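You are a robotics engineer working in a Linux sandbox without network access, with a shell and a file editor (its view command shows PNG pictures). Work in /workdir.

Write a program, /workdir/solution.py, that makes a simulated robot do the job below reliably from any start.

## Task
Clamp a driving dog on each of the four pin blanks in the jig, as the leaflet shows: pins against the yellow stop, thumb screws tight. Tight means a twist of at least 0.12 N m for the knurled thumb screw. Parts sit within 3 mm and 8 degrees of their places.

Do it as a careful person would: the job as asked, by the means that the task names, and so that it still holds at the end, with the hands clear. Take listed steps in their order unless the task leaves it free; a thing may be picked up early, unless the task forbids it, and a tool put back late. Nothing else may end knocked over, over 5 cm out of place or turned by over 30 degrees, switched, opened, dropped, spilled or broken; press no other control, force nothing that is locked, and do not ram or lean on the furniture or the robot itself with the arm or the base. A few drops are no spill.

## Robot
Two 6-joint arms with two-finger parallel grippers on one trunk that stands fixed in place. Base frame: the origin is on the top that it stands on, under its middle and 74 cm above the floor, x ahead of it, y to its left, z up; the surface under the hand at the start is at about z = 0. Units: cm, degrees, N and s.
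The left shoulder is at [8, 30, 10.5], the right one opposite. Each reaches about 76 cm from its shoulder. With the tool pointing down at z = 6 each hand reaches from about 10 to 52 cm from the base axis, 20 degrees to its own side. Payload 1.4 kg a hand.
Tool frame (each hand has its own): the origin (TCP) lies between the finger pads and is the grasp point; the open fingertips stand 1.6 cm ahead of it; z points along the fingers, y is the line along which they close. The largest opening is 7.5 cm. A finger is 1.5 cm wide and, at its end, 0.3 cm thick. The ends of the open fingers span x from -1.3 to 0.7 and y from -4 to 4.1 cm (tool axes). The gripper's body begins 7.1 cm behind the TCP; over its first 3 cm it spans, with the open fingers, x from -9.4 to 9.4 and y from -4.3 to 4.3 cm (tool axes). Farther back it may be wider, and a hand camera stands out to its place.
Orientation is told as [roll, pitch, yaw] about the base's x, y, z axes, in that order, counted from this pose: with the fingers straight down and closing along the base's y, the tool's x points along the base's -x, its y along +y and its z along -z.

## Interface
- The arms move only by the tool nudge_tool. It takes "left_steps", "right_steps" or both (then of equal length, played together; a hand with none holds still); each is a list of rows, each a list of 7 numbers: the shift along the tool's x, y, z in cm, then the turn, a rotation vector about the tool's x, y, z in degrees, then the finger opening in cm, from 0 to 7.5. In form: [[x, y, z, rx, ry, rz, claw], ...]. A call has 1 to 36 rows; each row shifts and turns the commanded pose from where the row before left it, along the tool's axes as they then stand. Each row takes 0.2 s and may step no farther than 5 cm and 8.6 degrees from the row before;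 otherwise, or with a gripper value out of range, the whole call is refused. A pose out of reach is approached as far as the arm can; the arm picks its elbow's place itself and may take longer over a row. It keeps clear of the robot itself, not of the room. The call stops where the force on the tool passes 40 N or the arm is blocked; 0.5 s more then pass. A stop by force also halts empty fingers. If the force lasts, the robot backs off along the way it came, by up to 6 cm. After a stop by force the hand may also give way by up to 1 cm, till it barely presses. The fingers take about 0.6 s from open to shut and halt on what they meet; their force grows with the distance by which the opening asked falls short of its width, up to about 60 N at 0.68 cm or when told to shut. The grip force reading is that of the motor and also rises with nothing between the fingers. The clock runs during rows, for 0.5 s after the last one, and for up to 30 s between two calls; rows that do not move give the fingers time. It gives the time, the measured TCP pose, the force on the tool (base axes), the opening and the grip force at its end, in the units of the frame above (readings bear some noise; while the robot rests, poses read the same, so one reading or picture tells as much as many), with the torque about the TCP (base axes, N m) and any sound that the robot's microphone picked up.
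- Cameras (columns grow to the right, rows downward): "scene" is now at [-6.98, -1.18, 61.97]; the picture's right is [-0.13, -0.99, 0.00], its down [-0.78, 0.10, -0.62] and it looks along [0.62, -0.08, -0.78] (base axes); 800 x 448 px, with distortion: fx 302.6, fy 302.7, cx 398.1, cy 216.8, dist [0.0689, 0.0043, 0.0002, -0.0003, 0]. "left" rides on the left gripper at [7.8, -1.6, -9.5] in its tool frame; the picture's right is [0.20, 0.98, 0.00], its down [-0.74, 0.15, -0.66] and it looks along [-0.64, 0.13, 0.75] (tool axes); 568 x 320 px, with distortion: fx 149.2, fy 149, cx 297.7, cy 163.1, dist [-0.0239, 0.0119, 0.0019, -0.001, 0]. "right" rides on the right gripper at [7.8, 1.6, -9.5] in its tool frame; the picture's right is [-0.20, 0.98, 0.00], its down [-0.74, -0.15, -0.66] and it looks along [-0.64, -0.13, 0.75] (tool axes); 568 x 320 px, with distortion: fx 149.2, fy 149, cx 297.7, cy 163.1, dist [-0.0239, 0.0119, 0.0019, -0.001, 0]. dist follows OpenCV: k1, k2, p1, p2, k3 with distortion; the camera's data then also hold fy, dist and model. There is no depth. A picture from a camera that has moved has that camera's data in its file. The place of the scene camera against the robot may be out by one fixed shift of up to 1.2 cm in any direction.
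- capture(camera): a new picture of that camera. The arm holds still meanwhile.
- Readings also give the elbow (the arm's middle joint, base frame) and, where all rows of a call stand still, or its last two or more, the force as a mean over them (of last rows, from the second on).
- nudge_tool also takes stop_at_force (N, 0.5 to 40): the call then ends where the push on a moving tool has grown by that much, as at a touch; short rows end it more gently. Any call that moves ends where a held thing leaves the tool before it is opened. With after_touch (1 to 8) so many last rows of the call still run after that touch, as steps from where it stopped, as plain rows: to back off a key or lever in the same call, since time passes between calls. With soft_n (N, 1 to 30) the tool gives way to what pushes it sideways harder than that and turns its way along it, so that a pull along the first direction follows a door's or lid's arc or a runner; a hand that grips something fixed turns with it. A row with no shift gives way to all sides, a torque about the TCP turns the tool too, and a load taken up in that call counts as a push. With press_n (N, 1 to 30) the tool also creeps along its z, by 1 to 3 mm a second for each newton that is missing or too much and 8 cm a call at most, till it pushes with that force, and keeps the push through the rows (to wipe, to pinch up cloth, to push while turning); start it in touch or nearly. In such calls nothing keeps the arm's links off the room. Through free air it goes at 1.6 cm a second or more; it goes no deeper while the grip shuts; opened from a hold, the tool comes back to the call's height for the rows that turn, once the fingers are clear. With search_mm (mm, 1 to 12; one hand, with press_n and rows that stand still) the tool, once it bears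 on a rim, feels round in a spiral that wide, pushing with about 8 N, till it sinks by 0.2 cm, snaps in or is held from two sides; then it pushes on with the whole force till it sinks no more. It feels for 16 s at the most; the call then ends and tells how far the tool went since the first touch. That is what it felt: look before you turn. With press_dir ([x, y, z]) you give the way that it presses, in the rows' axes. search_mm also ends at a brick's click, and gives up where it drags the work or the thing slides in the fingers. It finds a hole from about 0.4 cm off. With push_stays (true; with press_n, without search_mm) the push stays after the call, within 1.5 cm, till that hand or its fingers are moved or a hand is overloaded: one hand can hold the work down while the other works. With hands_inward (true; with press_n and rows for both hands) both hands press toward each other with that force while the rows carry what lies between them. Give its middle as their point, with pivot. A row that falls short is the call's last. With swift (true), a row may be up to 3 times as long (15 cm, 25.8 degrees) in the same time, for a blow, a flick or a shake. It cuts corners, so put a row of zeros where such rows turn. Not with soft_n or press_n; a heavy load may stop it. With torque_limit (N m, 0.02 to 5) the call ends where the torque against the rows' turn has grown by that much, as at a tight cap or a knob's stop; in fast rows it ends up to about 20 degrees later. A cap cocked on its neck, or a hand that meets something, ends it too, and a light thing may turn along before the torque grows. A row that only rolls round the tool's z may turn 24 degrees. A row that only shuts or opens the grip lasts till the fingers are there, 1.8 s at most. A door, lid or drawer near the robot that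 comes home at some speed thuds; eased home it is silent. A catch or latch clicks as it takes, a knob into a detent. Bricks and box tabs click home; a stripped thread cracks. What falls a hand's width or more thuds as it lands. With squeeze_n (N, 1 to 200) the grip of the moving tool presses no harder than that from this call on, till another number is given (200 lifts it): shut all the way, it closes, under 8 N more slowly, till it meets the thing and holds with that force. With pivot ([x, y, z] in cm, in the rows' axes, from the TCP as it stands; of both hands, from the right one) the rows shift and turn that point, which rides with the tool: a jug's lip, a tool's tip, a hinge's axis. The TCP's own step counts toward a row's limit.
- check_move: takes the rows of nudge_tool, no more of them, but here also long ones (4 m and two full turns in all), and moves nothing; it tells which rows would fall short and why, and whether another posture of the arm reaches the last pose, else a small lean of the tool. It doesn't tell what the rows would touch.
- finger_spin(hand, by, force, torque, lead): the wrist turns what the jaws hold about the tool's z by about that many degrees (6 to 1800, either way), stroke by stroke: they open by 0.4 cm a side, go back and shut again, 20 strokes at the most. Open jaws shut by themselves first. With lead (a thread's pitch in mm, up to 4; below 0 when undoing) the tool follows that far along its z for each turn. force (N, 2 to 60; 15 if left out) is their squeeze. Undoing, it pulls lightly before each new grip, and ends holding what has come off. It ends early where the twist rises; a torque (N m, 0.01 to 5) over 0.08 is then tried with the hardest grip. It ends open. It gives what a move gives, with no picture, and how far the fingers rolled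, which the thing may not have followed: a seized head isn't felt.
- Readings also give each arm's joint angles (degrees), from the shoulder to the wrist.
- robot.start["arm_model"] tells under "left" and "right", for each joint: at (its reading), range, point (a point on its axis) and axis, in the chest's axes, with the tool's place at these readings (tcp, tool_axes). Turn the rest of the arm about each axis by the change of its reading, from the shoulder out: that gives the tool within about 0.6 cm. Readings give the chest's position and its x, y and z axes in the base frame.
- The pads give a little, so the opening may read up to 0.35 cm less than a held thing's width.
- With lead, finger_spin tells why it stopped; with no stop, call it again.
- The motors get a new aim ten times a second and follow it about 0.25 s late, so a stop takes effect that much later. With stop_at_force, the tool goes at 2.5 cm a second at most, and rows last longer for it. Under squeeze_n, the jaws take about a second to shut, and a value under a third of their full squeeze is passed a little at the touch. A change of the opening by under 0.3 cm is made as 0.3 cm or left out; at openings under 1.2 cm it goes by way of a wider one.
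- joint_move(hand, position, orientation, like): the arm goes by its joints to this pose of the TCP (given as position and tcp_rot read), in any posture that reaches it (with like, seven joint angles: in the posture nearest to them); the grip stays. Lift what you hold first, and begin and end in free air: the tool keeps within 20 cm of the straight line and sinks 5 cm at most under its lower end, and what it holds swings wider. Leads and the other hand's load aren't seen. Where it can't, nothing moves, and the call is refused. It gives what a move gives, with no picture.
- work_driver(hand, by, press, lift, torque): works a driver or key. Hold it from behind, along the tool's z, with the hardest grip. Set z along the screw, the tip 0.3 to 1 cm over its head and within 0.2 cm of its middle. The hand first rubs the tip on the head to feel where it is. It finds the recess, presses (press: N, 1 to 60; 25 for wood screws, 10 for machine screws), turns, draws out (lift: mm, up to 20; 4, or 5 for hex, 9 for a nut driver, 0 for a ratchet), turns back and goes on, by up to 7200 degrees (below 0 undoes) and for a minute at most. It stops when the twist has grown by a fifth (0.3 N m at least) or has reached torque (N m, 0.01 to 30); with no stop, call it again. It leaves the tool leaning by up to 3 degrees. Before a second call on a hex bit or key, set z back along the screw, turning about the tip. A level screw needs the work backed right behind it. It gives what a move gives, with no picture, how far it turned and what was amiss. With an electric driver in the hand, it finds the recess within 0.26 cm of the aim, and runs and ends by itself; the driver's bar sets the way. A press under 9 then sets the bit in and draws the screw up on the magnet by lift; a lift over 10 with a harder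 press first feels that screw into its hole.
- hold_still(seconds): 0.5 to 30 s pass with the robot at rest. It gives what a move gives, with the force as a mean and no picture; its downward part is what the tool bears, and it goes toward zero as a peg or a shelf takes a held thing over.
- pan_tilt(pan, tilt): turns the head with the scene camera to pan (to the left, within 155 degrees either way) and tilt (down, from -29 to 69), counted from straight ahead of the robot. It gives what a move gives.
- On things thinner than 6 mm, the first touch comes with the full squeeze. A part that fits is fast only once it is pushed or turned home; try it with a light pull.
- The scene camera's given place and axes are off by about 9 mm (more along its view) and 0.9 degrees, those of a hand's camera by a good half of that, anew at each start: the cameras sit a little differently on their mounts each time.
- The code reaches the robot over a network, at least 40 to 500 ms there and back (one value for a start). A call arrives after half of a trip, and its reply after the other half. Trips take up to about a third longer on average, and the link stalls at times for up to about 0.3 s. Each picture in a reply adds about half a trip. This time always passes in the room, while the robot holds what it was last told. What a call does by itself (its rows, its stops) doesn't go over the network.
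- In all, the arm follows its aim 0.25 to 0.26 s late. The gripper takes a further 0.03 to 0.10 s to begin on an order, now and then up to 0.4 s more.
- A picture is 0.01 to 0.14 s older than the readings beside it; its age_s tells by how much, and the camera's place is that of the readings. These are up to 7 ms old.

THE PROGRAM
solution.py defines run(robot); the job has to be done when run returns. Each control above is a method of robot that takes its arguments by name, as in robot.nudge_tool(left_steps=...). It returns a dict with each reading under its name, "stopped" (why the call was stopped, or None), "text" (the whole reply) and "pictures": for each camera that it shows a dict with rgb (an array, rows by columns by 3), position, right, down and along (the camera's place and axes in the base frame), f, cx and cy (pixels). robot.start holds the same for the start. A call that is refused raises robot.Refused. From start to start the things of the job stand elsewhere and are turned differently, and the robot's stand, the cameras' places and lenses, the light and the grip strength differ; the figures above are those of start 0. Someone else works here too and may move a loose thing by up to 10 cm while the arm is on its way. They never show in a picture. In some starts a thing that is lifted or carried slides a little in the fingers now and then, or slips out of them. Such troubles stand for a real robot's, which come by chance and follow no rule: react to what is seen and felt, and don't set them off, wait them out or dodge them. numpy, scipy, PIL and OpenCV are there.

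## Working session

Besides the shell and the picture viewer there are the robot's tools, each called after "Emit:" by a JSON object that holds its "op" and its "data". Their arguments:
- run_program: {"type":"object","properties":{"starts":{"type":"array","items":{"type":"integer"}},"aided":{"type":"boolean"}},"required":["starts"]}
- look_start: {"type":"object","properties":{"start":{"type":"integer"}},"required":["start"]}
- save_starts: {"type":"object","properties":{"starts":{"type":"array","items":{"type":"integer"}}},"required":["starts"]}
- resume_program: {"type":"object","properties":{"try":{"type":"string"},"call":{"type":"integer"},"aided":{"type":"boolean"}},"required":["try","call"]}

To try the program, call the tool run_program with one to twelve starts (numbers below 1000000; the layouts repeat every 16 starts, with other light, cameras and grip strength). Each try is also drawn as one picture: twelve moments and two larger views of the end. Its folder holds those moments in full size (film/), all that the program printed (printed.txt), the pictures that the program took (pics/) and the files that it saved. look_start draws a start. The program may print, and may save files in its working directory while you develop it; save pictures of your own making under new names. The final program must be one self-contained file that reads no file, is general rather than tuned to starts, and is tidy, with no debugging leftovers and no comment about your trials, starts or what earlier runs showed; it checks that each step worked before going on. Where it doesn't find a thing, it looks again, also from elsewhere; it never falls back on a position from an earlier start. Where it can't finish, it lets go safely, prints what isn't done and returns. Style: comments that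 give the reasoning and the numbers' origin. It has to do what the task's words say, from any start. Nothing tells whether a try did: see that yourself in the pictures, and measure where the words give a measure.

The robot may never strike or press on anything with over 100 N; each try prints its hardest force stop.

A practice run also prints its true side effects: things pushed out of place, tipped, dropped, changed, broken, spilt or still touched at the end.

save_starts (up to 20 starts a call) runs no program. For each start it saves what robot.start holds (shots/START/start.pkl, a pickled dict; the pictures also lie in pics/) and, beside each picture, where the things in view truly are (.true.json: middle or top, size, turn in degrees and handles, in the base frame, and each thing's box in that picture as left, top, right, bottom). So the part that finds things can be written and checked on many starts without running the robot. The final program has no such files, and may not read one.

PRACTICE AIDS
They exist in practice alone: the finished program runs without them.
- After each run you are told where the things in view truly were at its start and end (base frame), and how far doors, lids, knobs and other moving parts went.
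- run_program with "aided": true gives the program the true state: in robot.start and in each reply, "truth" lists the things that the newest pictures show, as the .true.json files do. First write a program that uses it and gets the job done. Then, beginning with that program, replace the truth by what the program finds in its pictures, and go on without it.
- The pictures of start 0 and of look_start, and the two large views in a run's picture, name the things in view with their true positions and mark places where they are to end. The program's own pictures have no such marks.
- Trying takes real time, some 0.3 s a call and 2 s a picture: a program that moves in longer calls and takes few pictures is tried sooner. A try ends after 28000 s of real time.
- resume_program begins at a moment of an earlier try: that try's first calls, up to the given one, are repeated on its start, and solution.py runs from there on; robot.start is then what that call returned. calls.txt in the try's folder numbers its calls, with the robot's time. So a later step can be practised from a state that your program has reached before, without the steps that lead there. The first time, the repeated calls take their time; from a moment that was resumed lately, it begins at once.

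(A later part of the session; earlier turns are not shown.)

Emit:
{"op": "resume_program", "data": {"try": "032_start223", "call": 586}}

```text
start 223: the program ran to its end; ended at 1757 s after 251 calls; force stops 0; side effects: none; picture: runs/033_start223/film.png
truly, at the start (base frame, cm): tailed driving dog middle [20.2, -5.9, 3.7], turned 175.0 degrees; plain pin blank middle [81.1, 12.4, 2.6], turned 169.0 degrees; tailed driving dog middle [13.9, -5.3, 3.7], turned 175.0 degrees; plain pin blank middle [77.0, 13.2, 2.6], turned 169.0 degrees; tailed driving dog middle [19.7, -12.3, 3.7], turned 175.0 degrees; plain pin blank middle [72.9, 14.0, 2.6], turned 169.0 degrees; tailed driving dog middle [13.3, -11.7, 3.7], turned 175.0 degrees; plain pin blank middle [68.7, 14.7, 2.6], turned 169.0 degrees; knurled thumb screw middle [24.4, 19.1, 1.8], turned -172.0 degrees; knurled thumb screw middle [19.3, 18.4, 1.8], turned -172.0 degrees; knurled thumb screw middle [25.2, 13.9, 1.8], turned -172.0 degrees; knurled thumb screw middle [20.0, 13.2, 1.8], turned -172.0 degrees; screw block middle [22.2, 16.2, 0.9], turned -172.0 degrees; leaflet middle [54.4, -23.5, 13.3], turned -174.0 degrees; dog block middle [16.8, -8.8, 1.4], turned 175.0 degrees; pin rest middle [74.9, 13.6, 1.4], turned 169.0 degrees
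truly, at the end (base frame, cm): tailed driving dog middle [53.5, -5.4, 4.3], turned 180.0 degrees; plain pin blank middle [53.5, 0.0, 5.6], turned -180.0 degrees; tailed driving dog middle [32.5, -5.4, 4.3], turned 179.0 degrees; plain pin blank middle [46.5, 0.1, 5.6], turned -180.0 degrees; tailed driving dog middle [46.5, -5.4, 4.3], turned -180.0 degrees; plain pin blank middle [39.5, 0.0, 5.6], turned -180.0 degrees; tailed driving dog middle [39.5, -5.4, 4.3], turned 180.0 degrees; plain pin blank middle [32.5, 0.0, 5.6], turned 0.0 degrees; knurled thumb screw middle [32.5, -5.4, 7.6], turned 168.0 degrees; knurled thumb screw middle [19.3, 18.3, 1.8], turned -172.0 degrees; knurled thumb screw middle [46.5, -5.4, 7.6], turned 150.0 degrees; knurled thumb screw middle [39.5, -5.4, 7.6], turned 159.0 degrees; dog block middle [16.8, -8.8, 1.4], turned 175.0 degrees; screw block middle [22.2, 16.1, 0.9], turned -172.0 degrees
{'dog': {10.5, 3.5, -3.5, -10.5}, 'pin': {10.5, 3.5, -3.5, -10.5}, 'screw': {3.5, -3.5, -10.5}}
calls 837 views 48 real 366 cpu 58
```

```bash
cd /workdir; wc -l src/*.py; ls runs | tail -20; cp -r src /tmp/src_backup_7
```

```text
    93 src/a_geometry.py
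   120 src/b_chain.py
   167 src/c_shapes.py
   113 src/d_belief.py
   271 src/e_view.py
   109 src/f_plan_view.py
   273 src/g_arm.py
   135 src/h_room.py
    81 src/i_grasp.py
    87 src/j_bench.py
   149 src/k_eyes.py
   232 src/l_hand.py
   270 src/m_job.py
   182 src/m_loose.py
   114 src/n_run.py
  2396 total
031_start209
031_start210
031_start211
031_start212
031_start213
031_start214
031_start215
032_start204
032_start205
032_start209
032_start211
032_start216
032_start217
032_start218
032_start219
032_start220
032_start221
032_start222
032_start223
033_start223
```

```bash
cd /workdir; cat src/a_geometry.py src/b_chain.py src/c_shapes.py
```

```text
"""Clamps a driving dog on each of four pin blanks, in the leaflet's order: dogs, pins, thumb screws.

The holes leave under a millimetre of room, while the arms read centimetres wrong and stick in
their joints. So the program keeps one estimate (a Kalman filter) of where each thing is and of how
each arm and camera errs, feeds it by fitting the things' outlines to the pictures, and steers the
joints with their friction allowed for. Units: cm, degrees, N. A pose is a 4 x 4 matrix.
"""
from contextlib import contextmanager, suppress
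from itertools import islice

import cv2
import numpy as np
from scipy.fft import irfft2, rfft2
from scipy.optimize import linear_sum_assignment
from scipy.sparse.csgraph import dijkstra
from scipy.spatial.transform import Rotation


class Trouble(Exception):
    """A step did not work; the text says what was seen or felt."""


class Stopped(Trouble):
    """The robot did not carry a move through."""


class Missing(Trouble):
    def __init__(self, thing, how='is not seen where it should be'):
        super().__init__(f'the {thing.kind} {how}')
        self.thing = thing


# ---------------------------------------------------------------------------------- geometry

def frame(place=(0, 0, 0), axes=np.eye(3)):
    pose = np.eye(4)
    pose[:3, :3], pose[:3, 3] = axes, place
    return pose


def shift(x=0, y=0, z=0):
    return frame((x, y, z))


def turn(x=0, y=0, z=0):
    return step((0, 0, 0, x, y, z))


def step(move):
    """The pose reached by a shift (first three numbers) and a rotation vector (last three)."""
    return frame(move[:3], cv2.Rodrigues(np.radians(np.array(move[3:], float)))[0])


def inv(pose):
    return frame(-pose[:3, 3] @ pose[:3, :3], pose[:3, :3].T)


def gap(a, b):
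    """The step, in a's axes, that leads from pose a to pose b."""
    d = inv(a) @ b
    return np.r_[d[:3, 3], Rotation.from_matrix(d[:3, :3]).as_rotvec(degrees=True)]


def steps_in(pose, sizes):
    """Steps of these sizes along and about the outer axes, as columns in the pose's own axes."""
    return np.kron(np.eye(2), pose[:3, :3].T) * sizes


def apply(pose, points):
    return np.asarray(points) @ pose[:3, :3].T + pose[:3, 3]


def norm(v):
    return np.sqrt(np.einsum('...i,...i', v, v))


def unit(v):
    return v / (norm(v)[..., None] + 1e-12)


def angle(a, b):
    return np.degrees(np.arccos(np.clip(np.einsum('...i,...i', unit(a), unit(b)), -1, 1)))


def line(a, b, count):
    """Poses along the straight way from a to b, without a itself."""
    return np.array([a @ step(gap(a, b) * k / count) for k in range(1, count + 1)])


UP = np.array([0., 0, 1])
DOWNWARD = np.diag([-1., 1, -1, 1])  # the tool's pose at roll = pitch = yaw = 0


# -------------------------------------------------------------------------------- kinematics

JOINTS = [0, 1, 3, 4, 5, 6]  # of the seven angles in a reading, the third never moves
SQUARE = np.array([0., 0, 90, 0, 90, 0])  # upper arm upright, forearm and tool straight ahead
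TIP = 1.6  # the fingertips stand this far ahead of the TCP


def hand_balls():
    """Balls that fill the gripper, as (x, y, z, radius, finger) with the fingers shut.

    A finger is a wedge whose outline was measured in the hand cameras' pictures; the body's
    sizes are those of the robot's description.
    """
    balls = []
    for z in (1.45, 1, .5, 0, -.6, -1.3, -2.1, -3, -4, -5, -6.2):
        back = np.interp(-z, (-1.6, 3.7, 4.8), (-.8, -4.6, -9.4))
        front = np.interp(-z, (-1.6, 1.3), (.5, .7))
        radius = np.interp(-z, (-1.6, 1.3, 5), (.15, .4, 1.35))
        count = int((front - back - 2 * radius) / max(.6, 1.5 * radius)) + 2
        for x in np.linspace(back + radius, front - radius, count):
            balls += [(x, side * radius, z, radius, side) for side in (-1, 1)]
    balls += [(x, y, -8.3, 1.5, 0) for x in (-8, -5.6, -3.2, -.7) for y in (-2.9, 0, 2.9)]
    balls += [(-4.4, 0, z, 3.3, 0) for z in (-11, -14, -17)]
    return np.array(balls + [(-8, 0, -10, 1.6, 0)])


HAND_BALLS = hand_balls()
# (link, ahead of the base axis, height, radius) in the square posture, from the scene pictures
LINK_BALLS = np.array(
    [(0, 0, 3, 4.6), (0, 1, 9.5, 5), (1, 2, 16, 3.6), (1, 2, 21, 3.6), (1, 2, 26, 4),
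     (1, 2, 31, 5), (1, 2, 37, 5.5), (2, 5, 43, 5.8), (2, 12, 44, 4.5), (2, 17, 44, 4.2),
     (2, 22, 44, 4.2), (2, 27, 43.5, 4.5), (3, 30, 46, 4), (3, 34, 48.5, 3.8)])


class Chain:
    """One arm as its motors see it: poses from joint angles and back, for many at once."""

    def __init__(self, start, side):
        model = start['arm_model'][side]
        chest = frame(start['chest position'], np.transpose(start['chest axes']))
        self.low, self.high = np.array(model['range'], float)[JOINTS].T
        self.zero = np.array(model['at'])[JOINTS]
        self.points = apply(chest, model['point'])[JOINTS]
        self.axes = unit(np.array(model['axis'])[JOINTS] @ chest[:3, :3].T)
        axes = Rotation.from_matrix(np.transpose(model['tool_axes'])).as_matrix()
        self.tcp = chest @ frame(model['tcp'], axes)
        # Counted from the square posture, the links' lengths can be read off directly.
        self.points, self.axes, self.tcp = self.joints(SQUARE)
        self.zero = SQUARE
        self.base = self.points[0]

    def links(self, q):
        """How each link has moved from the posture self.zero."""
        a = np.radians(q - self.zero)[..., None, None]
        k = np.cross(np.eye(3), self.axes[:, None])
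        links = np.zeros(a.shape[:-2] + (4, 4))
        links[..., :3, :3] = np.eye(3) + np.sin(a) * k + (1 - np.cos(a)) * (k @ k)
        links[..., :3, 3] = self.points - (links[..., :3, :3] @ self.points[..., None])[..., 0]
        links[..., 3, 3] = 1
        for j in range(1, 6):
            links[..., j, :, :] = links[..., j - 1, :, :] @ links[..., j, :, :]
        return links

    def tool(self, q):
        return self.links(q)[..., 5, :, :] @ self.tcp

    def joints(self, q):
        """Each joint's point and axis, and the tool's pose."""
        links = self.links(q)
        points = (links[:, :3, :3] @ self.points[..., None])[..., 0] + links[:, :3, 3]
        return points, (links[:, :3, :3] @ self.axes[..., None])[..., 0], links[5] @ self.tcp

    def jacobian(self, q):
        """The tool's step, in its own axes, for a degree of each joint."""
        points, axes, tool = self.joints(q)
        moves = np.radians(np.cross(axes, tool[:3, 3] - points))
        return np.c_[moves @ tool[:3, :3], axes @ tool[:3, :3]].T

    def solve(self, poses):
        """Elbow-up joint angles for the poses; NaN beyond the arm's length."""
        shoulder, elbow, wrist, crossing = self.points[1:5].copy()
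        crossing[2] = self.points[5, 2]  # where the last two joints' axes meet
        upper, fore, neck = norm(elbow - shoulder), norm(wrist - elbow), crossing[0] - wrist[0]
        w = poses[..., :3, :3] @ apply(inv(self.tcp), crossing) + poses[..., :3, 3] - self.base
        swing = np.arctan2(w[..., 1], w[..., 0])
        a = poses[..., :3, :3] @ self.tcp[:3, :3].T
        c, s = np.cos(swing)[..., None], np.sin(swing)[..., None]
        ahead, aside = c * a[..., 0, :] + s * a[..., 1, :], c * a[..., 1, :] - s * a[..., 0, :]
        pitch = np.arctan2(-a[..., 2, 0], ahead[..., 0])
        yaw = np.arcsin(np.clip(aside[..., 0], -1, 1))
        roll = np.arctan2(-aside[..., 2], aside[..., 1])
        r = norm(w[..., :2]) - neck * np.cos(pitch) - (shoulder - self.base)[0]
        z = w[..., 2] + neck * np.sin(pitch) - (shoulder - self.base)[2]
        bend = (r * r + z * z - upper ** 2 - fore ** 2) / (2 * upper * fore)
        bend = np.arccos(np.where(abs(bend) < 1, bend, np.nan))
        lean = np.arctan2(r, z) - np.arctan2(fore * np.sin(bend), upper + fore * np.cos(bend))
        bend = bend + np.arcsin((wrist - elbow)[2] / fore) - np.pi / 2
        q = np.stack([swing, lean, bend, pitch - lean - bend, yaw, roll], -1)
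        return SQUARE + np.degrees(q) * np.sign(self.axes.sum(1))

    def margin(self, q):
        """Degrees left to the nearest limit.

        The elbow is kept from straightening (at 14) and the shoulder from leaning far back,
        where no camera has looked.
        """
        low = np.maximum(self.low, (-180, -45, 20, -180, 10, -180))
        return np.nan_to_num(np.minimum(q - low, self.high - q).min(-1), nan=-99)

    def balls(self, q, hand):
        """Centres of the link balls and then of the hand's balls, for each posture in q."""
        links = self.links(q)
        own = links[..., LINK_BALLS[:, 0].astype(int), :3, :]
        x, y = self.base[0] + LINK_BALLS[:, 1:2], self.base[1]
        arm = own[..., 0] * x + own[..., 1] * y + own[..., 2] * LINK_BALLS[:, 2:3] + own[..., 3]
        tool = links[..., 5, :, :] @ self.tcp
        held = hand[:, :3] @ np.swapaxes(tool[..., :3, :3], -1, -2) + tool[..., None, :3, 3]
        return np.concatenate([arm, held], -2), np.r_[LINK_BALLS[:, 3], hand[:, 3]]


# ------------------------------------------------------------------------------------ shapes
# All sizes were measured by fitting these outlines to close pictures from several sides.

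class Shape:
    """Edges for the cameras to find, convex lumps that hide things, and bounds for the arms."""

    def __init__(self):
        self.edges, self.lumps, self.bounds = [], [], []

    @staticmethod
    def layout(outline, level, axis):
        points = np.full((len(outline), 3), float(level))
        points[:, [(axis + 1) % 3, (axis + 2) % 3]] = outline
        return points

    def prism(self, outline, low, high, axis=2, smooth=False, lumps=(slice(None),), foot=True):
        """An anticlockwise outline drawn out along an axis.

        A smooth side shows only as a silhouette. lumps splits a hollow outline into convex parts.
        Without foot, the lower edges are left out: they are lost in shadow or in the next part.
        """
        a, b, end = self.layout(outline, low, axis), self.layout(outline, high, axis), np.eye(3)[axis]
        sides = unit(np.cross(np.roll(a, -1, 0) - a, end))
        for i in range(len(a)):
            self.edges += [(b[i - 1], b[i], sides[i - 1], end, False),
                           (a[i], b[i], sides[i - 1], sides[i], smooth)]
            if foot:
                self.edges.append((a[i - 1], a[i], sides[i - 1], -end, False))
        for part in lumps:
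            sides = unit(np.cross(np.roll(a[part], -1, 0) - a[part], end))
            self.lumps.append(np.c_[np.r_[sides, [end, -end]],
                                    np.r_[(sides * a[part]).sum(1), high, -low]])
        axes = np.roll(np.eye(3), 2 - axis, 1)
        corner, far = a.min(0), b.max(0)
        self.bounds.append((frame((corner + far) / 2, axes), (far - corner) @ axes / 2, smooth))
        return self

    def box(self, x0, x1, y0, y1, z0, z1, **options):
        return self.prism([(x0, y0), (x1, y0), (x1, y1), (x0, y1)], z0, z1, **options)

    @staticmethod
    def circle(middle, radius, count):
        t = (np.arange(count) + .5) * 2 * np.pi / count
        return middle + radius * (1 + 3.3 / count ** 2) * np.c_[np.cos(t), np.sin(t)]

    def rod(self, radius, low, high, axis=2, middle=(0, 0), **options):
        return self.prism(self.circle(middle, radius, 24), low, high, axis, True, **options)

    def rim(self, radius, level, axis=2, middle=(0, 0), facing=1):
        """The mouth of a hole."""
        a, out = self.layout(self.circle(middle, radius, 16), level, axis), np.eye(3)[axis] * facing
        self.edges += [(a[i - 1], a[i], out, out, False) for i in range(16)]
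        return self

    def done(self):
        """Packs the lists into arrays and lays points 1.2 mm apart along the edges."""
        a, b, self.face1, self.face2, self.smooth = map(np.array, zip(*self.edges))
        counts = np.ceil(norm(b - a) / .12).astype(int)
        self.owner = np.repeat(np.arange(len(a)), counts)
        along = np.concatenate([(np.arange(n) + .5) / n for n in counts])[:, None]
        self.points = a[self.owner] + along * (b - a)[self.owner]
        self.strides = ((b - a) / counts[:, None])[self.owner]
        self.middles = (a + b) / 2
        self.planes = np.concatenate(self.lumps)
        self.first = np.cumsum([0] + [len(lump) for lump in self.lumps[:-1]])
        corner, far = np.r_[a, b].min(0), np.r_[a, b].max(0)
        self.hull = (frame((corner + far) / 2), (far - corner) / 2, False)
        return self

    def hides(self, eye, points):
        """Whether the sight lines from eye to the points pass through the shape."""
        rise = (points - eye) @ self.planes[:, :3].T + 1e-9
        reach = (self.planes[:, 3] - .03 - self.planes[:, :3] @ eye) / rise
        enter = np.maximum.reduceat(np.where(rise < 0, reach, 0), self.first, 1)
        leave = np.minimum.reduceat(np.where(rise > 0, reach, 1), self.first, 1)
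        return (enter < leave).any(1)


# The jig's origin is on the table under the middle of the row of holes; x points to the stop.
STATIONS = (-10.5, -3.5, 3.5, 10.5)
RAIL_TOP, STOP_FACE, AXIS_HEIGHT = 4.02, 2.13, 5.64
V_BLOCKS, V_HALF = (-10.6, -3.4), .7


def jig_shape():
    jig = Shape().box(-12.71, 3.25, -15.86, 15.86, 0, .86, foot=False)
    jig.box(-1.19, 1.23, -12.98, 12.98, .86, RAIL_TOP).box(STOP_FACE, 3.12, -12.96, 12.96, .86, 6.34)
    cheek = np.array([(RAIL_TOP, .775), (4.49, .775), (4.86, .924), (4.86, 1.21), (RAIL_TOP, 1.21)])
    vee = np.array([(0, .86), (1.49, .86), (1.49, 6.05), (1.24, 6.05), (0, 4.815),
                    (-1.24, 6.05), (-1.49, 6.05), (-1.49, .86)])
    for y in STATIONS:
        jig.prism(cheek, y - 1.4, y + 1.4, 1).prism(cheek[::-1] * (1, -1), y - 1.4, y + 1.4, 1)
        jig.rim(.37, RAIL_TOP, middle=(0, y))
        for x in V_BLOCKS:
            jig.prism(vee + (y, 0), x - V_HALF, x + V_HALF, 0, lumps=(slice(5), [4, 5, 6, 7, 0]))
    return jig.done()


# A dog's origin is the middle of its ring, x along the bore, z toward the threaded boss.
BOSS_TOP, TAIL = 1.9, 4.6
# A screw's origin is the middle of its head, a pin's its own middle with x along it.
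HEAD_RADIUS, HEAD_HALF, SHANK = 1.09, .5, 2.3
PIN_RADIUS, PIN_HALF = .6, 7.5


def dog_shape():
    dog = Shape().rod(1.7, -.69, .69, 0).rim(.78, .69, 0).rim(.78, -.69, 0, facing=-1)
    dog.rod(.65, 1.4, BOSS_TOP, foot=False).rim(.3, BOSS_TOP)
    return dog.rod(.3, -TAIL, -1.5).done()


def rest_shape():
    rest = Shape()
    for side in (-1, 1):
        y0, y1 = sorted((3.43 * side, 5. * side))
        rest.box(-8.2, 8.2, y0, y1, 0, 2)
        for x in np.add.outer(PIN_PLACES, (-1.035, 1.035)).ravel():
            rest.box(x - .345, x + .345, y0, y1, 2, 2.68, foot=False)
        rest.box(7.4 * side - .8, 7.4 * side + .8, -3.43, 3.43, 0, .8)
    return rest.done()


def sheet_at(height):
    """How far behind its easel's middle the leaflet is at a height: it leans back by 30 degrees."""
    return height * .571 - 9.9


def leaflet_shape():
    """An A3 sheet on an easel. Only the sheet is sought; the easel is given its full width."""
    low, high = (sheet_at(.4), .4), (sheet_at(26.1), 26.1)
    sheet = Shape().prism([low, (low[0] + .3, .3), (high[0] + .3, 26), high], -21.2, 21.2, 0)
    corners = np.array([(-21.2, *low), (21.2, *low), (21.2, *high), (-21.2, *high)])
    front = np.array([0, -.87, .5])
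    sheet.edges = [(corners[i - 1], corners[i], front, -front, False) for i in range(4)]
    sheet.bounds = [(shift(0, sheet_at(13.2), 13.2) @ turn(-30), np.array([21.2, .3, 15]), False),
                    (shift(0, 5.5, 10) @ turn(20), np.array([21.2, .3, 10.6]), False),
                    (shift(0, 0, .3), np.array([21.2, 9.65, .3]), False)]
    return sheet.done()


PIN_PLACES = (-6.3, -2.1, 2.1, 6.3)
# Pins and screws are drawn a little short, since their chamfered ends look it.
SHAPES = {
    'jig': jig_shape(),
    'leaflet': leaflet_shape(),
    'dog': dog_shape(),
    'pin': Shape().rod(PIN_RADIUS, .06 - PIN_HALF, PIN_HALF - .06, 0).done(),
    'screw': Shape().rod(HEAD_RADIUS, -HEAD_HALF, HEAD_HALF).rod(.3, .12 - SHANK, -.4).done(),
    'dog block': Shape().box(-5.75, 5.75, -5.25, 5.25, 0, 2.8).done(),
    'pin rest': rest_shape(),
    'screw block': Shape().box(-4.5, 4.5, -4.5, 4.5, 0, 1.72).done(),
}
STORES = {'dog': 'dog block', 'pin': 'pin rest', 'screw': 'screw block'}
# where the parts wait in their stores
PLACES = {
    'dog': [shift(x, y, 5) @ turn(z=90) for x in (-3.2, 3.2) for y in (-3.2, 3.2)],
    'pin': [shift(x, 0, 2.6) @ turn(z=90) for x in PIN_PLACES],
    'screw': [shift(x, y, 2.7) for x in (-2.6, 2.6) for y in (-2.6, 2.6)],
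}
# balls (x, y, z, radius) round a part that is carried
PART_BALLS = {
    'dog': np.array([(0, 0, 0, 1.8)] + [(0, 0, z, .35) for z in np.linspace(-TAIL + .3, -2, 4)]),
    'pin': np.array([(x, 0, 0, .7) for x in np.linspace(-7, 7, 13)]),
    'screw': np.array([(0, 0, 0, 1.2), (0, 0, .3 - SHANK, .35)]),
}
```

```bash
cd /workdir; cat src/d_belief.py src/e_view.py src/f_plan_view.py
```

```text
# ------------------------------------------------------------------------------- the estimate

class Belief:
    """A Kalman filter over all unknown errors. It also stands for the base frame."""
    kind = 'table'

    def __init__(self):
        self.x, self.cov = np.zeros(0), np.zeros((0, 0))

    def pose(self):
        return np.eye(4)

    def unknowns(self):
        return np.zeros(0, int)

    def add(self, spread):
        index = np.arange(len(spread)) + len(self.x)
        self.x, self.cov = np.pad(self.x, (0, len(index))), np.pad(self.cov, (0, len(index)))
        self.loosen(index, spread)
        return index

    def loosen(self, index, spread):
        """Adds doubt: a spread for each unknown, or a matrix with a likely step in each column."""
        steps = spread if np.ndim(spread) == 2 else np.eye(len(index)) * spread
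        self.cov[np.ix_(index, index)] += steps @ steps.T

    @contextmanager
    def trial(self, thing):
        """What is learnt or doubted within is forgotten again, and so is where the thing is put."""
        kept = self.x.copy(), self.cov.copy(), thing.parent, thing.nominal
        yield
        self.x, self.cov, thing.parent, thing.nominal = kept

    def relation(self, a, b):
        """b's pose in a's frame, the unknowns that bear on it, and its step for each of them."""
        index = np.setxor1d(a.unknowns(), b.unknowns())
        pose, slopes = inv(a.pose()) @ b.pose(), []
        for i in index:
            self.x[i] += 1e-4
            d = inv(a.pose() @ pose) @ b.pose() * 1e4
            self.x[i] -= 1e-4
            slopes.append([*d[:3, 3], *np.degrees([d[2, 1], d[0, 2], d[1, 0]])])
        return pose, index, np.transpose(slopes)

    def expect(self, a, b):
        """b's pose in a's frame and the covariance of its error, in b's axes."""
        pose, index, slopes = self.relation(a, b)
        return pose, slopes @ self.cov[np.ix_(index, index)] @ slopes.T + 1e-6 * np.eye(6)

    def learn(self, a, b, pose, weight, pull=np.zeros(6)):
        """Takes in a measurement of b's pose in a's frame.

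        It comes as the curvature (weight) and slope (pull) of its log likelihood at pose, so
        that it may leave some directions open. The second round mends the linearisation.
        """
        before = self.x.copy()
        for _ in range(2):
            now, index, slopes = self.relation(a, b)
            cross = self.cov[:, index] @ slopes.T
            gain = cross @ np.linalg.inv(np.eye(6) + weight @ slopes @ cross[index])
            miss = slopes @ (self.x - before)[index] - gap(pose, now)
            self.x = before + gain @ (weight @ miss + pull)
        self.cov -= gain @ weight @ cross.T
        self.cov = (self.cov + self.cov.T) / 2


class Thing:
    """Something rigid whose pose on its parent (the table, a store, a hand) is uncertain."""

    def __init__(self, belief, kind, parent=None, pose=np.eye(4), spread=np.zeros(6)):
        self.belief, self.kind, self.shape = belief, kind, SHAPES.get(kind)
        self.index = belief.add(np.zeros(6))
        self.put(parent, pose, spread)

    def put(self, parent, pose, spread):
        """Forgets what was known; with no parent, the thing's place is unknown."""
        self.parent, self.nominal = parent, pose
        self.belief.x[self.index] = self.belief.cov[self.index] = self.belief.cov[:, self.index] = 0
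        self.loosen(spread)

    def loosen(self, spread):
        self.belief.loosen(self.index, spread)

    def pass_to(self, parent, spread, snap=None):
        """Changes the parent and keeps what is known of the pose.

        snap turns that pose into the one that the new parent enforces, and also gives the
        directions (rows of steps) in which it does.
        """
        pose, index, slopes = self.belief.relation(parent, self)
        if snap:
            pose, fixed = snap(pose)
            slopes = slopes - fixed.T @ fixed @ slopes
        cov = self.belief.cov
        cross = slopes @ cov[index]
        cross[:, self.index] = cross[:, index] @ slopes.T
        cov[self.index], cov[:, self.index] = cross, cross.T
        self.parent, self.nominal, self.belief.x[self.index] = parent, pose, 0
        self.loosen(spread)

    def local(self):
        return self.nominal @ step(self.belief.x[self.index])

    def pose(self):
        return self.parent.pose() @ self.local()

    def unknowns(self):
        return np.r_[self.parent.unknowns(), self.index]

    def known(self):
        return self.parent is not None and (not isinstance(self.parent, Thing) or self.parent.known())


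# ------------------------------------------------------------------------------------ seeing

BINS = 8  # edge directions are told apart in steps of 22.5 degrees


def ramp(value, zero, one):
    return np.clip((value - zero) / (one - zero), 0, 1).astype(np.float32)


def sample(image, pixels, method=cv2.INTER_LINEAR):
    return cv2.remap(image, pixels.astype(np.float32), None, method)


def shadowed(eye, points, centres, radii):
    """Whether the sight lines from eye to the points pass through any of the balls."""
    rays, centres = points - eye, centres - eye
    dots, lengths = rays @ centres.T, norm(rays)[:, None] ** 2
    t = np.clip(dots / lengths, 0, 1)
    return (norm(centres) ** 2 - t * (2 * dots - t * lengths) < radii ** 2).any(1)


def blocked(eye, points, things, hidden):
    """Adds to the hidden points those whose sight lines from eye pass through any of the things."""
    for thing in things:
        if thing.known():
            pose, (middle, half, _) = thing.pose(), thing.shape.hull
            near = ~hidden & shadowed(eye, points, (pose @ middle)[None, :3, 3], norm(half))
            if near.any():
                hidden[near] = thing.shape.hides(apply(inv(pose), eye), apply(inv(pose), points[near]))
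    return hidden


class Fit:
    """An outline laid on a picture: its pose before the camera and how well the edges agree."""
    pose, weight, pull = np.eye(4), np.zeros((6, 6)), np.zeros(6)
    count, quality, surprise = 0, 0., 0.

    def merit(self):
        """Edges found beyond the third that clutter yields by chance, less the prior's doubt."""
        return (self.quality - .3) * self.count - self.surprise / 2


class View:
    """One picture, with the camera that took it and whatever may stand in its way."""

    def __init__(self, picture, eye, things, balls):
        self.eye, self.belief, self.things, self.balls = eye, eye.belief, things, balls
        self.focal = np.array([picture['f'], picture['fy']])
        self.centre, self.lens = np.array([picture['cx'], picture['cy']]), picture['dist']
        image = picture['rgb'].astype(np.float32)
        self.size = np.array(image.shape[1::-1])
        # Exposure differs between cameras, so all are brought to one brightness.
        self.image = image * (130 / np.percentile(image[::4, ::4].mean(2), 70)).astype(np.float32)
        self.nearest, self.taken = None, np.zeros(image.shape[:2], np.float32)

    def pixels(self, points):
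        p = points[..., :2] / np.maximum(points[..., 2:], .1)
        r = np.minimum(norm(p)[..., None] ** 2, 9)
        k1, k2, p1, p2, k3 = self.lens
        skew = np.array([p2, p1])
        bent = p * (1 + r * (k1 + r * (k2 + r * k3)) + 2 * (p @ skew)[..., None]) + r * skew
        return bent * self.focal + self.centre

    def framed(self, points, border=3):
        uv = self.pixels(points)
        return (points[..., 2] > 1) & ((uv > border) & (uv < self.size - 1 - border)).all(-1)

    def outline(self, group, spacing=3.):
        """Visible points, some pixels apart, on a group's edges, in its first member's frame."""
        camera, home = self.eye.pose(), inv(group[0].pose())
        points, strides = [], []
        for thing in group:
            shape, pose = thing.shape, thing.pose()
            seen = inv(camera) @ pose
            sight = inv(seen)[:3, 3] - shape.middles
            one, two = (sight * shape.face1).sum(1) > 0, (sight * shape.face2).sum(1) > 0
            facing = np.where(shape.smooth, one ^ two, one | two)[shape.owner]
            p, s = shape.points[facing], shape.strides[facing]
            inside = self.framed(apply(seen, p))
            p, s = p[inside], s[inside]
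            run = np.cumsum(norm(self.pixels(apply(seen, p + s)) - self.pixels(apply(seen, p))))
            kept = np.diff(run // spacing, prepend=0) > 0
            points.append(apply(pose, p[kept]))
            strides.append(s[kept] @ pose[:3, :3].T)
        points, strides = np.concatenate(points), np.concatenate(strides)
        if group[0].kind != 'fingers':
            free = ~self.hidden(points)
            points, strides = points[free], strides[free]
        return apply(home, points), strides @ home[:3, :3].T

    def hidden(self, points):
        eye = self.eye.pose()[:3, 3]
        return blocked(eye, points, self.things, shadowed(eye, points, *self.balls))

    def explain(self, but):
        """Sets aside the edges of all known things but one, so that its outline cannot lean on them."""
        things = [thing for thing in self.things if thing.known() and thing is not but]
        points = apply(inv(self.eye.pose()) @ things[0].pose(), self.outline(things, .7)[0])
        self.taken[tuple(np.rint(self.pixels(points)).astype(int).T[::-1])] = 1
        self.nearest, self.taken = None, cv2.dilate(self.taken, cv2.getStructuringElement(cv2.MORPH_CROSS, (3, 3)))

    def shelve(self, lost):
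        """Keeps the picture for a search: the camera's pose is fixed, and misleading areas are set aside.

        Those are the print on the leaflet, the gleam on other parts, and the arms.
        """
        camera = self.eye.pose()
        self.eye = Thing(self.belief, 'camera', self.belief, camera, [.07] * 3 + [.2] * 3)
        for thing in self.things:
            if thing.known() and thing.kind in ('leaflet', *STORES):
                middle = thing.shape.hull[0][:3, 3]
                points = apply(inv(camera) @ thing.pose(), middle + 1.13 * (thing.shape.points - middle))
                uv = self.pixels(points[points[:, 2] > .3 * norm(points)]).astype(np.int32)
                if len(uv):
                    cv2.fillConvexPoly(self.taken, cv2.convexHull(uv), 1)
        self.balls = self.balls[0], self.balls[1] + .25
        self.explain(but=lost)

    def project(self, pose, points, strides):
        """Pixels, directions across the edges, and the pixels' motion for each step of the pose."""
        uv = self.pixels(apply(pose, points))
        across = unit(self.pixels(apply(pose, points + strides / 10)) - uv)[:, ::-1] * (-1, 1)
        flow = [self.pixels(apply(pose @ step(d), points)) - uv for d in np.eye(6) * 1e-3]
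        return uv, across, np.stack(flow, -1) * 1e3

    def edge_table(self):
        """For each direction and pixel, the nearest edge pixel that runs about that way."""
        if self.nearest is None:
            soft = cv2.GaussianBlur(self.image, (0, 0), .7)
            gx, gy = cv2.Sobel(soft, -1, 1, 0), cv2.Sobel(soft, -1, 0, 1)
            edges = cv2.Canny(gx.astype(np.int16), gy.astype(np.int16), 25, 50, L2gradient=True) > 255 * self.taken
            twice = np.arctan2(2 * (gx * gy).sum(2), (gx * gx - gy * gy).sum(2))
            tables = []
            for k in range(BINS):
                chosen = edges & (np.cos(twice - 2 * np.pi * k / BINS) > .7)
                chosen[0, 0] = True
                _, label = cv2.distanceTransformWithLabels(
                    (~chosen).astype(np.uint8), cv2.DIST_L2, 5, labelType=cv2.DIST_LABEL_PIXEL)
                tables.append(np.argwhere(chosen)[:, ::-1].astype(np.int16)[label - 1])
            self.nearest = np.array(tables)
        return self.nearest

    def toward_edges(self, uv, across):
        """For each pixel, the step to the nearest edge that lies the same way."""
        kind = np.rint(np.arctan2(across[:, 1], across[:, 0]) * BINS / np.pi).astype(int) % BINS
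        cell = np.clip(np.rint(uv), 0, self.size - 1).astype(int)
        return self.edge_table()[kind, cell[..., 1], cell[..., 0]] - uv

    def scan(self, thing, shifts):
        """Tries a thing's outline at many shifts on its parent; returns the best score and its shift."""
        points, strides = self.outline([thing], 4)
        if len(points) < 9:
            return -np.inf, shifts[0]
        thin = slice(None, None, len(points) // 50 + 1)
        camera, pose = inv(self.eye.pose()) @ thing.parent.pose(), thing.local()
        uv, ahead = self.pixels(apply(camera @ pose, [points[thin], (points + strides / 10)[thin]]))
        motion = self.pixels(apply(camera, pose[:3, 3] + shifts)) - self.pixels((camera @ pose)[:3, 3])
        misses = norm(self.toward_edges(uv + motion[:, None], (ahead - uv)[:, ::-1] * (-1, 1)))
        scores = (np.exp(-.5 * (misses / 1.7) ** 2) - .45).sum(1) / np.sqrt(len(uv))
        return scores.max(), shifts[scores.argmax()]

    def search(self, pose, cov, points, strides):
        """Steps from the expected pose that lay the outline on edges, the best few first.

        Thousands of draws from the prior are ranked by their distance to like edges, and the
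        best of them are pulled onto those edges.
        """
        thin = slice(None, None, len(points) // 160 + 1)
        uv, across, flow = self.project(pose, points[thin], strides[thin])
        slopes = np.einsum('ni,nik->nk', across, flow)
        doubt = np.sqrt(np.einsum('nik,kl,nil', flow, cov, flow) / len(uv))
        if doubt < 1.2:
            return [np.zeros(6)]
        firm = np.linalg.inv(cov)

        def misses(moves):
            turned = Rotation.from_rotvec(moves[:, 3:], degrees=True).as_matrix()
            moved = points[thin] @ turned.transpose(0, 2, 1) + moves[:, None, :3]
            return self.toward_edges(self.pixels(apply(pose, moved)), across)

        def ranked(moves, reach):
            near = np.exp(-.5 * (norm(misses(moves)) / reach) ** 2).sum(1)
            return moves[np.argsort(.25 * ((moves @ firm) * moves).sum(1) - near)]

        draws = np.random.default_rng(0).normal(size=(int(min(3000, 100 + 30 * doubt ** 2)), 6))
        draws[0] = 0
        reach = np.clip(doubt / 3, 1.5, 5)
        moves = ranked(1.3 * draws @ np.linalg.cholesky(cov).T, reach)[:120]
        for reach in np.geomspace(reach * 1.5, 1.2, 8):
            miss = misses(moves)
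            weighted = (1 + (norm(miss) / reach) ** 2)[..., None] ** -2 * slopes / reach ** 2
            pull = np.einsum('hnk,hn->hk', weighted, (miss * across).sum(2)) - moves @ firm
            curve = weighted.transpose(0, 2, 1) @ slopes + firm
            moves = moves + np.linalg.solve(curve, pull[..., None])[..., 0]
        best = []
        for move in ranked(moves, 1):
            if len(best) < 3 and all(norm(flow @ (move - other)).mean() > 1.5 for other in best):
                best.append(move)
        return best

    def edges_near(self, uv, across, reach):
        """Offset across each point to the likeliest edge, to a fraction of a pixel, and its strength."""
        offsets = np.arange(-np.ceil(reach) - 1, np.ceil(reach) + 1.1, .5)
        comb, along = uv[:, None] + offsets[:, None] * across[:, None], across[:, None, ::-1] * (1, -1)
        before, on, after = (sample(self.image, comb + k * along, cv2.INTER_CUBIC) for k in (-1, 0, 1))
        profile = (before + on + after) / 3
        # A lens blurs light, which is about the square of a pixel's value; on the values
        # themselves, a blurred edge seems to lie up to a pixel inside its darker side.
        slope = norm(profile[:, 2:] ** 2 - profile[:, :-2] ** 2)
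        left, mid, right = slope[:, :-2], slope[:, 1:-1], slope[:, 2:]
        peak = (mid >= left) & (mid > right)
        offset = offsets[2:-2] + peak * .25 * (right - left) / np.maximum(2 * mid - left - right, 1e-6)
        # An edge counts half if it crosses at 30 degrees, or is as faint as the grain of wood or picture.
        contrast, askew = norm(profile[:, 3:-1] - profile[:, 1:-3]), norm(after - before)[:, 2:-2] / 2
        faint = np.hypot(5, profile[:, 2:-2].mean(2) / 15)
        strength = peak * contrast ** 2 / (contrast ** 2 + 3 * askew ** 2 + faint ** 2)
        pick = np.arange(len(uv)), np.argmax(strength * np.exp(-(offset / reach) ** 2), 1)
        return offset[pick], strength[pick]

    def refine(self, expected, cov, move, points, strides):
        fit, firm = Fit(), np.linalg.inv(cov)
        fit.pose = expected @ step(move)
        for reach in (2.5, 2, 1.5, 1.5):
            uv, across, flow = self.project(fit.pose, points, strides)
            offset, strength = self.edges_near(uv, across, reach)
            fresh = sample(self.taken, (uv + offset[:, None] * across)[None])[0] < .5
            strength = strength * fresh * self.framed(apply(fit.pose, points))
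            slopes, move = np.einsum('ni,nik->nk', across, flow), np.zeros(6)
            for scale in (.7, .5, .35, .35):
                # Neighbouring points err alike, so each counts as if it were good to 0.7 pixels.
                trust = strength / (1 + ((offset - slopes @ move) / (reach * scale)) ** 2) ** 2 / .5
                fit.weight = (slopes.T * trust) @ slopes
                pull = slopes.T @ (trust * offset) - firm @ gap(expected, fit.pose)
                move = np.linalg.solve(fit.weight + firm, pull)
            fit.pose, offset = fit.pose @ step(move), offset - slopes @ move
        fit.pull, moved = slopes.T @ (trust * offset), gap(expected, fit.pose)
        fit.count, fit.surprise = fresh.sum(), moved @ firm @ moved
        fit.quality = np.sum(ramp(strength, .15, .6) * (abs(offset) < .7)) / max(fit.count, 12)
        return fit

    def fit(self, group):
        """Fits the outline of things that move as one, starting from what is believed of the first."""
        points, strides = self.outline(group)
        if len(points) < 12:
            return Fit()
        expected, cov = self.belief.expect(self.eye, group[0])
        return max((self.refine(expected, cov, move, points, strides)
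                    for move in self.search(expected, cov, points, strides)), key=Fit.merit)

    def trawl(self, thing, parent, poses, shifts, spread, count):
        """Seeks a thing at many poses, each shifted about, and fits it at the likeliest; the best first.

        The spread is given in the parent's axes.
        """
        rough, fits = [], []
        with self.belief.trial(thing):
            for pose in poses:
                thing.put(parent, pose, 0)
                score, aside = self.scan(thing, shifts)
                rough.append((score, frame(aside) @ pose))
            for _, pose in sorted(rough, key=lambda guess: -guess[0])[:count]:
                thing.put(parent, pose, steps_in(pose, spread))
                fits.append(self.fit([thing]))
        return sorted(fits, key=Fit.merit, reverse=True)

    def accept(self, thing, fit):
        # However many edges agree, the shapes themselves are only true to 0.1 mm and 0.05 degrees.
        floor = np.linalg.inv(np.eye(6) + fit.weight * np.repeat((.01, .05), 3) ** 2)
        self.belief.learn(self.eye, thing, fit.pose, floor @ fit.weight, floor @ fit.pull)


CELL = .4
TABLE_X, TABLE_Y = np.arange(-6, 102, CELL), np.arange(-84, 60, CELL)  # all that the arms can reach
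TABLE = np.dstack(np.broadcast_arrays(TABLE_X[:, None], TABLE_Y, 0))
PADDED = (320, 384)


class TopView:
    """A picture laid out flat at a given height, to find things wherever they stand.

    Colours are taken as log ratios against the table's wood, which cancels the light's cast.
    """

    def __init__(self, view):
        self.view = view
        logs = np.log(cv2.GaussianBlur(view.image, (0, 0), .7) + 8)
        red, green, blue = cv2.split(logs)
        self.colours = np.dstack([logs.mean(2), red - blue, green - (red + blue) / 2])
        flat, seen = self.flat(0)
        near = norm(TABLE - (25, -15, 0)) < 40  # the table before the robot
        wood = flat[(seen > 0) & near]
        wood = wood[wood[:, 1] > .1]
        self.colours -= np.median(wood, 0) if len(wood) else (4.8, .4, .04)

    def flat(self, height):
        camera = self.view.eye.pose()
        grid = TABLE + UP * height
        points = apply(inv(camera), grid)
        coarse = grid[1::3, 1::3]
        seen = self.view.framed(points[1::3, 1::3])
        seen[seen] = ~self.view.hidden(coarse[seen])
        return sample(self.colours, self.view.pixels(points)), np.kron(seen, np.ones((3, 3), np.float32))

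    def layer(self, name, height):
        """The spectrum of a colour's evidence: from -1 to 1, and 0 where the table isn't seen."""
        flat, seen = self.flat(height)
        light, warm, green = cv2.split(flat)
        if name == 'lines':  # twice the direction across the edges, as cosine and sine
            soft = cv2.GaussianBlur(light, (0, 0), .5)
            slope = cv2.Sobel(soft, -1, 0, 1) + 1j * cv2.Sobel(soft, -1, 1, 0)
            twice = slope ** 2 / (abs(slope) ** 2 + .5)
            return rfft2(np.float32([twice.real, twice.imag]) * seen, PADDED)
        yes = {'blue': ramp(warm, -.4, -.6),
               'yellow': ramp(warm, .1, .35) * ramp(green, .08, .16),
               'white': ramp(light, 0, .25) * ramp(warm, -.15, -.27),
               'dark': ramp(light, -.35, -.8),
               'grey': ramp(warm, -.03, -.25)}[name]
        return rfft2((2 * yes - 1) * seen, PADDED)

    def candidates(self, marks, yaws, doubt):
        """The best poses on the table for a pattern of marks, as (score, pose), best first.

        A mark is (colour, height, points, weight); a full match scores about 1. What is taken
        off for an unlikely place is in doubt, and for an unlikely turn in yaws, as (yaw, doubt).
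        """
        layers = {key: self.layer(*key) for key in {mark[:2] for mark in marks}}
        best, best_yaw = np.full(doubt.shape, -9.), 0
        for yaw, odd in yaws:
            kernels, spectrum = {key: np.zeros(PADDED, np.float32) for key in layers}, 0
            for name, height, points, weight in marks:
                cells = np.rint(points @ turn(z=yaw)[:2, :2].T / CELL).astype(int)
                np.add.at(kernels[name, height], tuple(-cells.T), weight / len(cells))
            for key, layer in layers.items():
                if key[0] == 'lines':
                    layer = np.tensordot(np.float32(turn(z=2 * yaw)[:2, 0]), layer, 1)
                spectrum = spectrum + layer * rfft2(kernels[key])
            score = irfft2(spectrum, PADDED)[:len(TABLE_X), :len(TABLE_Y)] - doubt - odd
            best_yaw, best = np.where(score > best, yaw, best_yaw), np.maximum(best, score)
        while True:
            i, j = np.unravel_index(best.argmax(), best.shape)
            yield best[i, j], shift(TABLE_X[i], TABLE_Y[j]) @ turn(z=best_yaw[i, j])
            best[max(i - 8, 0):i + 9, max(j - 8, 0):j + 9] = -9


def patch(x0, x1, y0, y1, spacing=.25):
    return np.mgrid[x0:x1 + .01:spacing, y0:y1 + .01:spacing].reshape(2, -1).T


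def band(inner, outer):
    points = patch(-outer, outer, -outer, outer)
    return points[(norm(points) >= inner) & (norm(points) <= outer)]


def pattern(kind, places):
    """Marks by which a thing shows from above; places are the poses of the parts that it holds."""
    def around(points):
        return np.concatenate([points + place[:2, 3] for place in places])

    if kind == 'jig':
        border = np.r_[patch(-15.5, -14, -16, 16), patch(-13, 3, 17, 18.5), patch(-13, 3, -18.5, -17)]
        return [('blue', .9, patch(-12.5, 0, -15.5, 15.5), .5), ('blue', .9, border, -.2),
                ('yellow', 5.3, patch(2.2, 3, -12.5, 12.5), .3)]
    if kind == 'leaflet':
        def strips(name, height, weight, *spans):
            y = sheet_at(height)
            return name, height, np.concatenate([patch(*span, y, y) for span in spans]), weight

        sides = (-25, -22), (22, 25)
        return [strips('white', 1, .15, (-20, 20)), strips('white', 11, .15, (-20, 20)),
                strips('white', 22, .15, (-20, 20)), strips('white', 29, -.1, (-20, 20)),
                strips('white', 1, -.05, *sides), strips('white', 11, -.05, *sides),
                strips('white', 22, -.05, *sides), ('white', 1, patch(-20, 20, -14, -11.5), -.1),
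                strips('blue', 16.5, .08, (-17, -11)), strips('blue', 5.4, .12, (-3, 3), (9, 19))]
    if kind == 'pin rest':
        return [('lines', 2.6, around(patch(-.6, .6, -7, 7)), 2),
                ('lines', 2.6, around(np.r_[patch(1.8, 2.4, -7, 7), patch(-2.4, -1.8, -7, 7)]), -2)]
    name, height, size = ('grey', 5.3, 1) if kind == 'dog block' else ('dark', 2.9, .8)
    return [(name, height, around(band(0, size)), .5), (name, height, around(band(2.2, 3.1)), -.5)]
```

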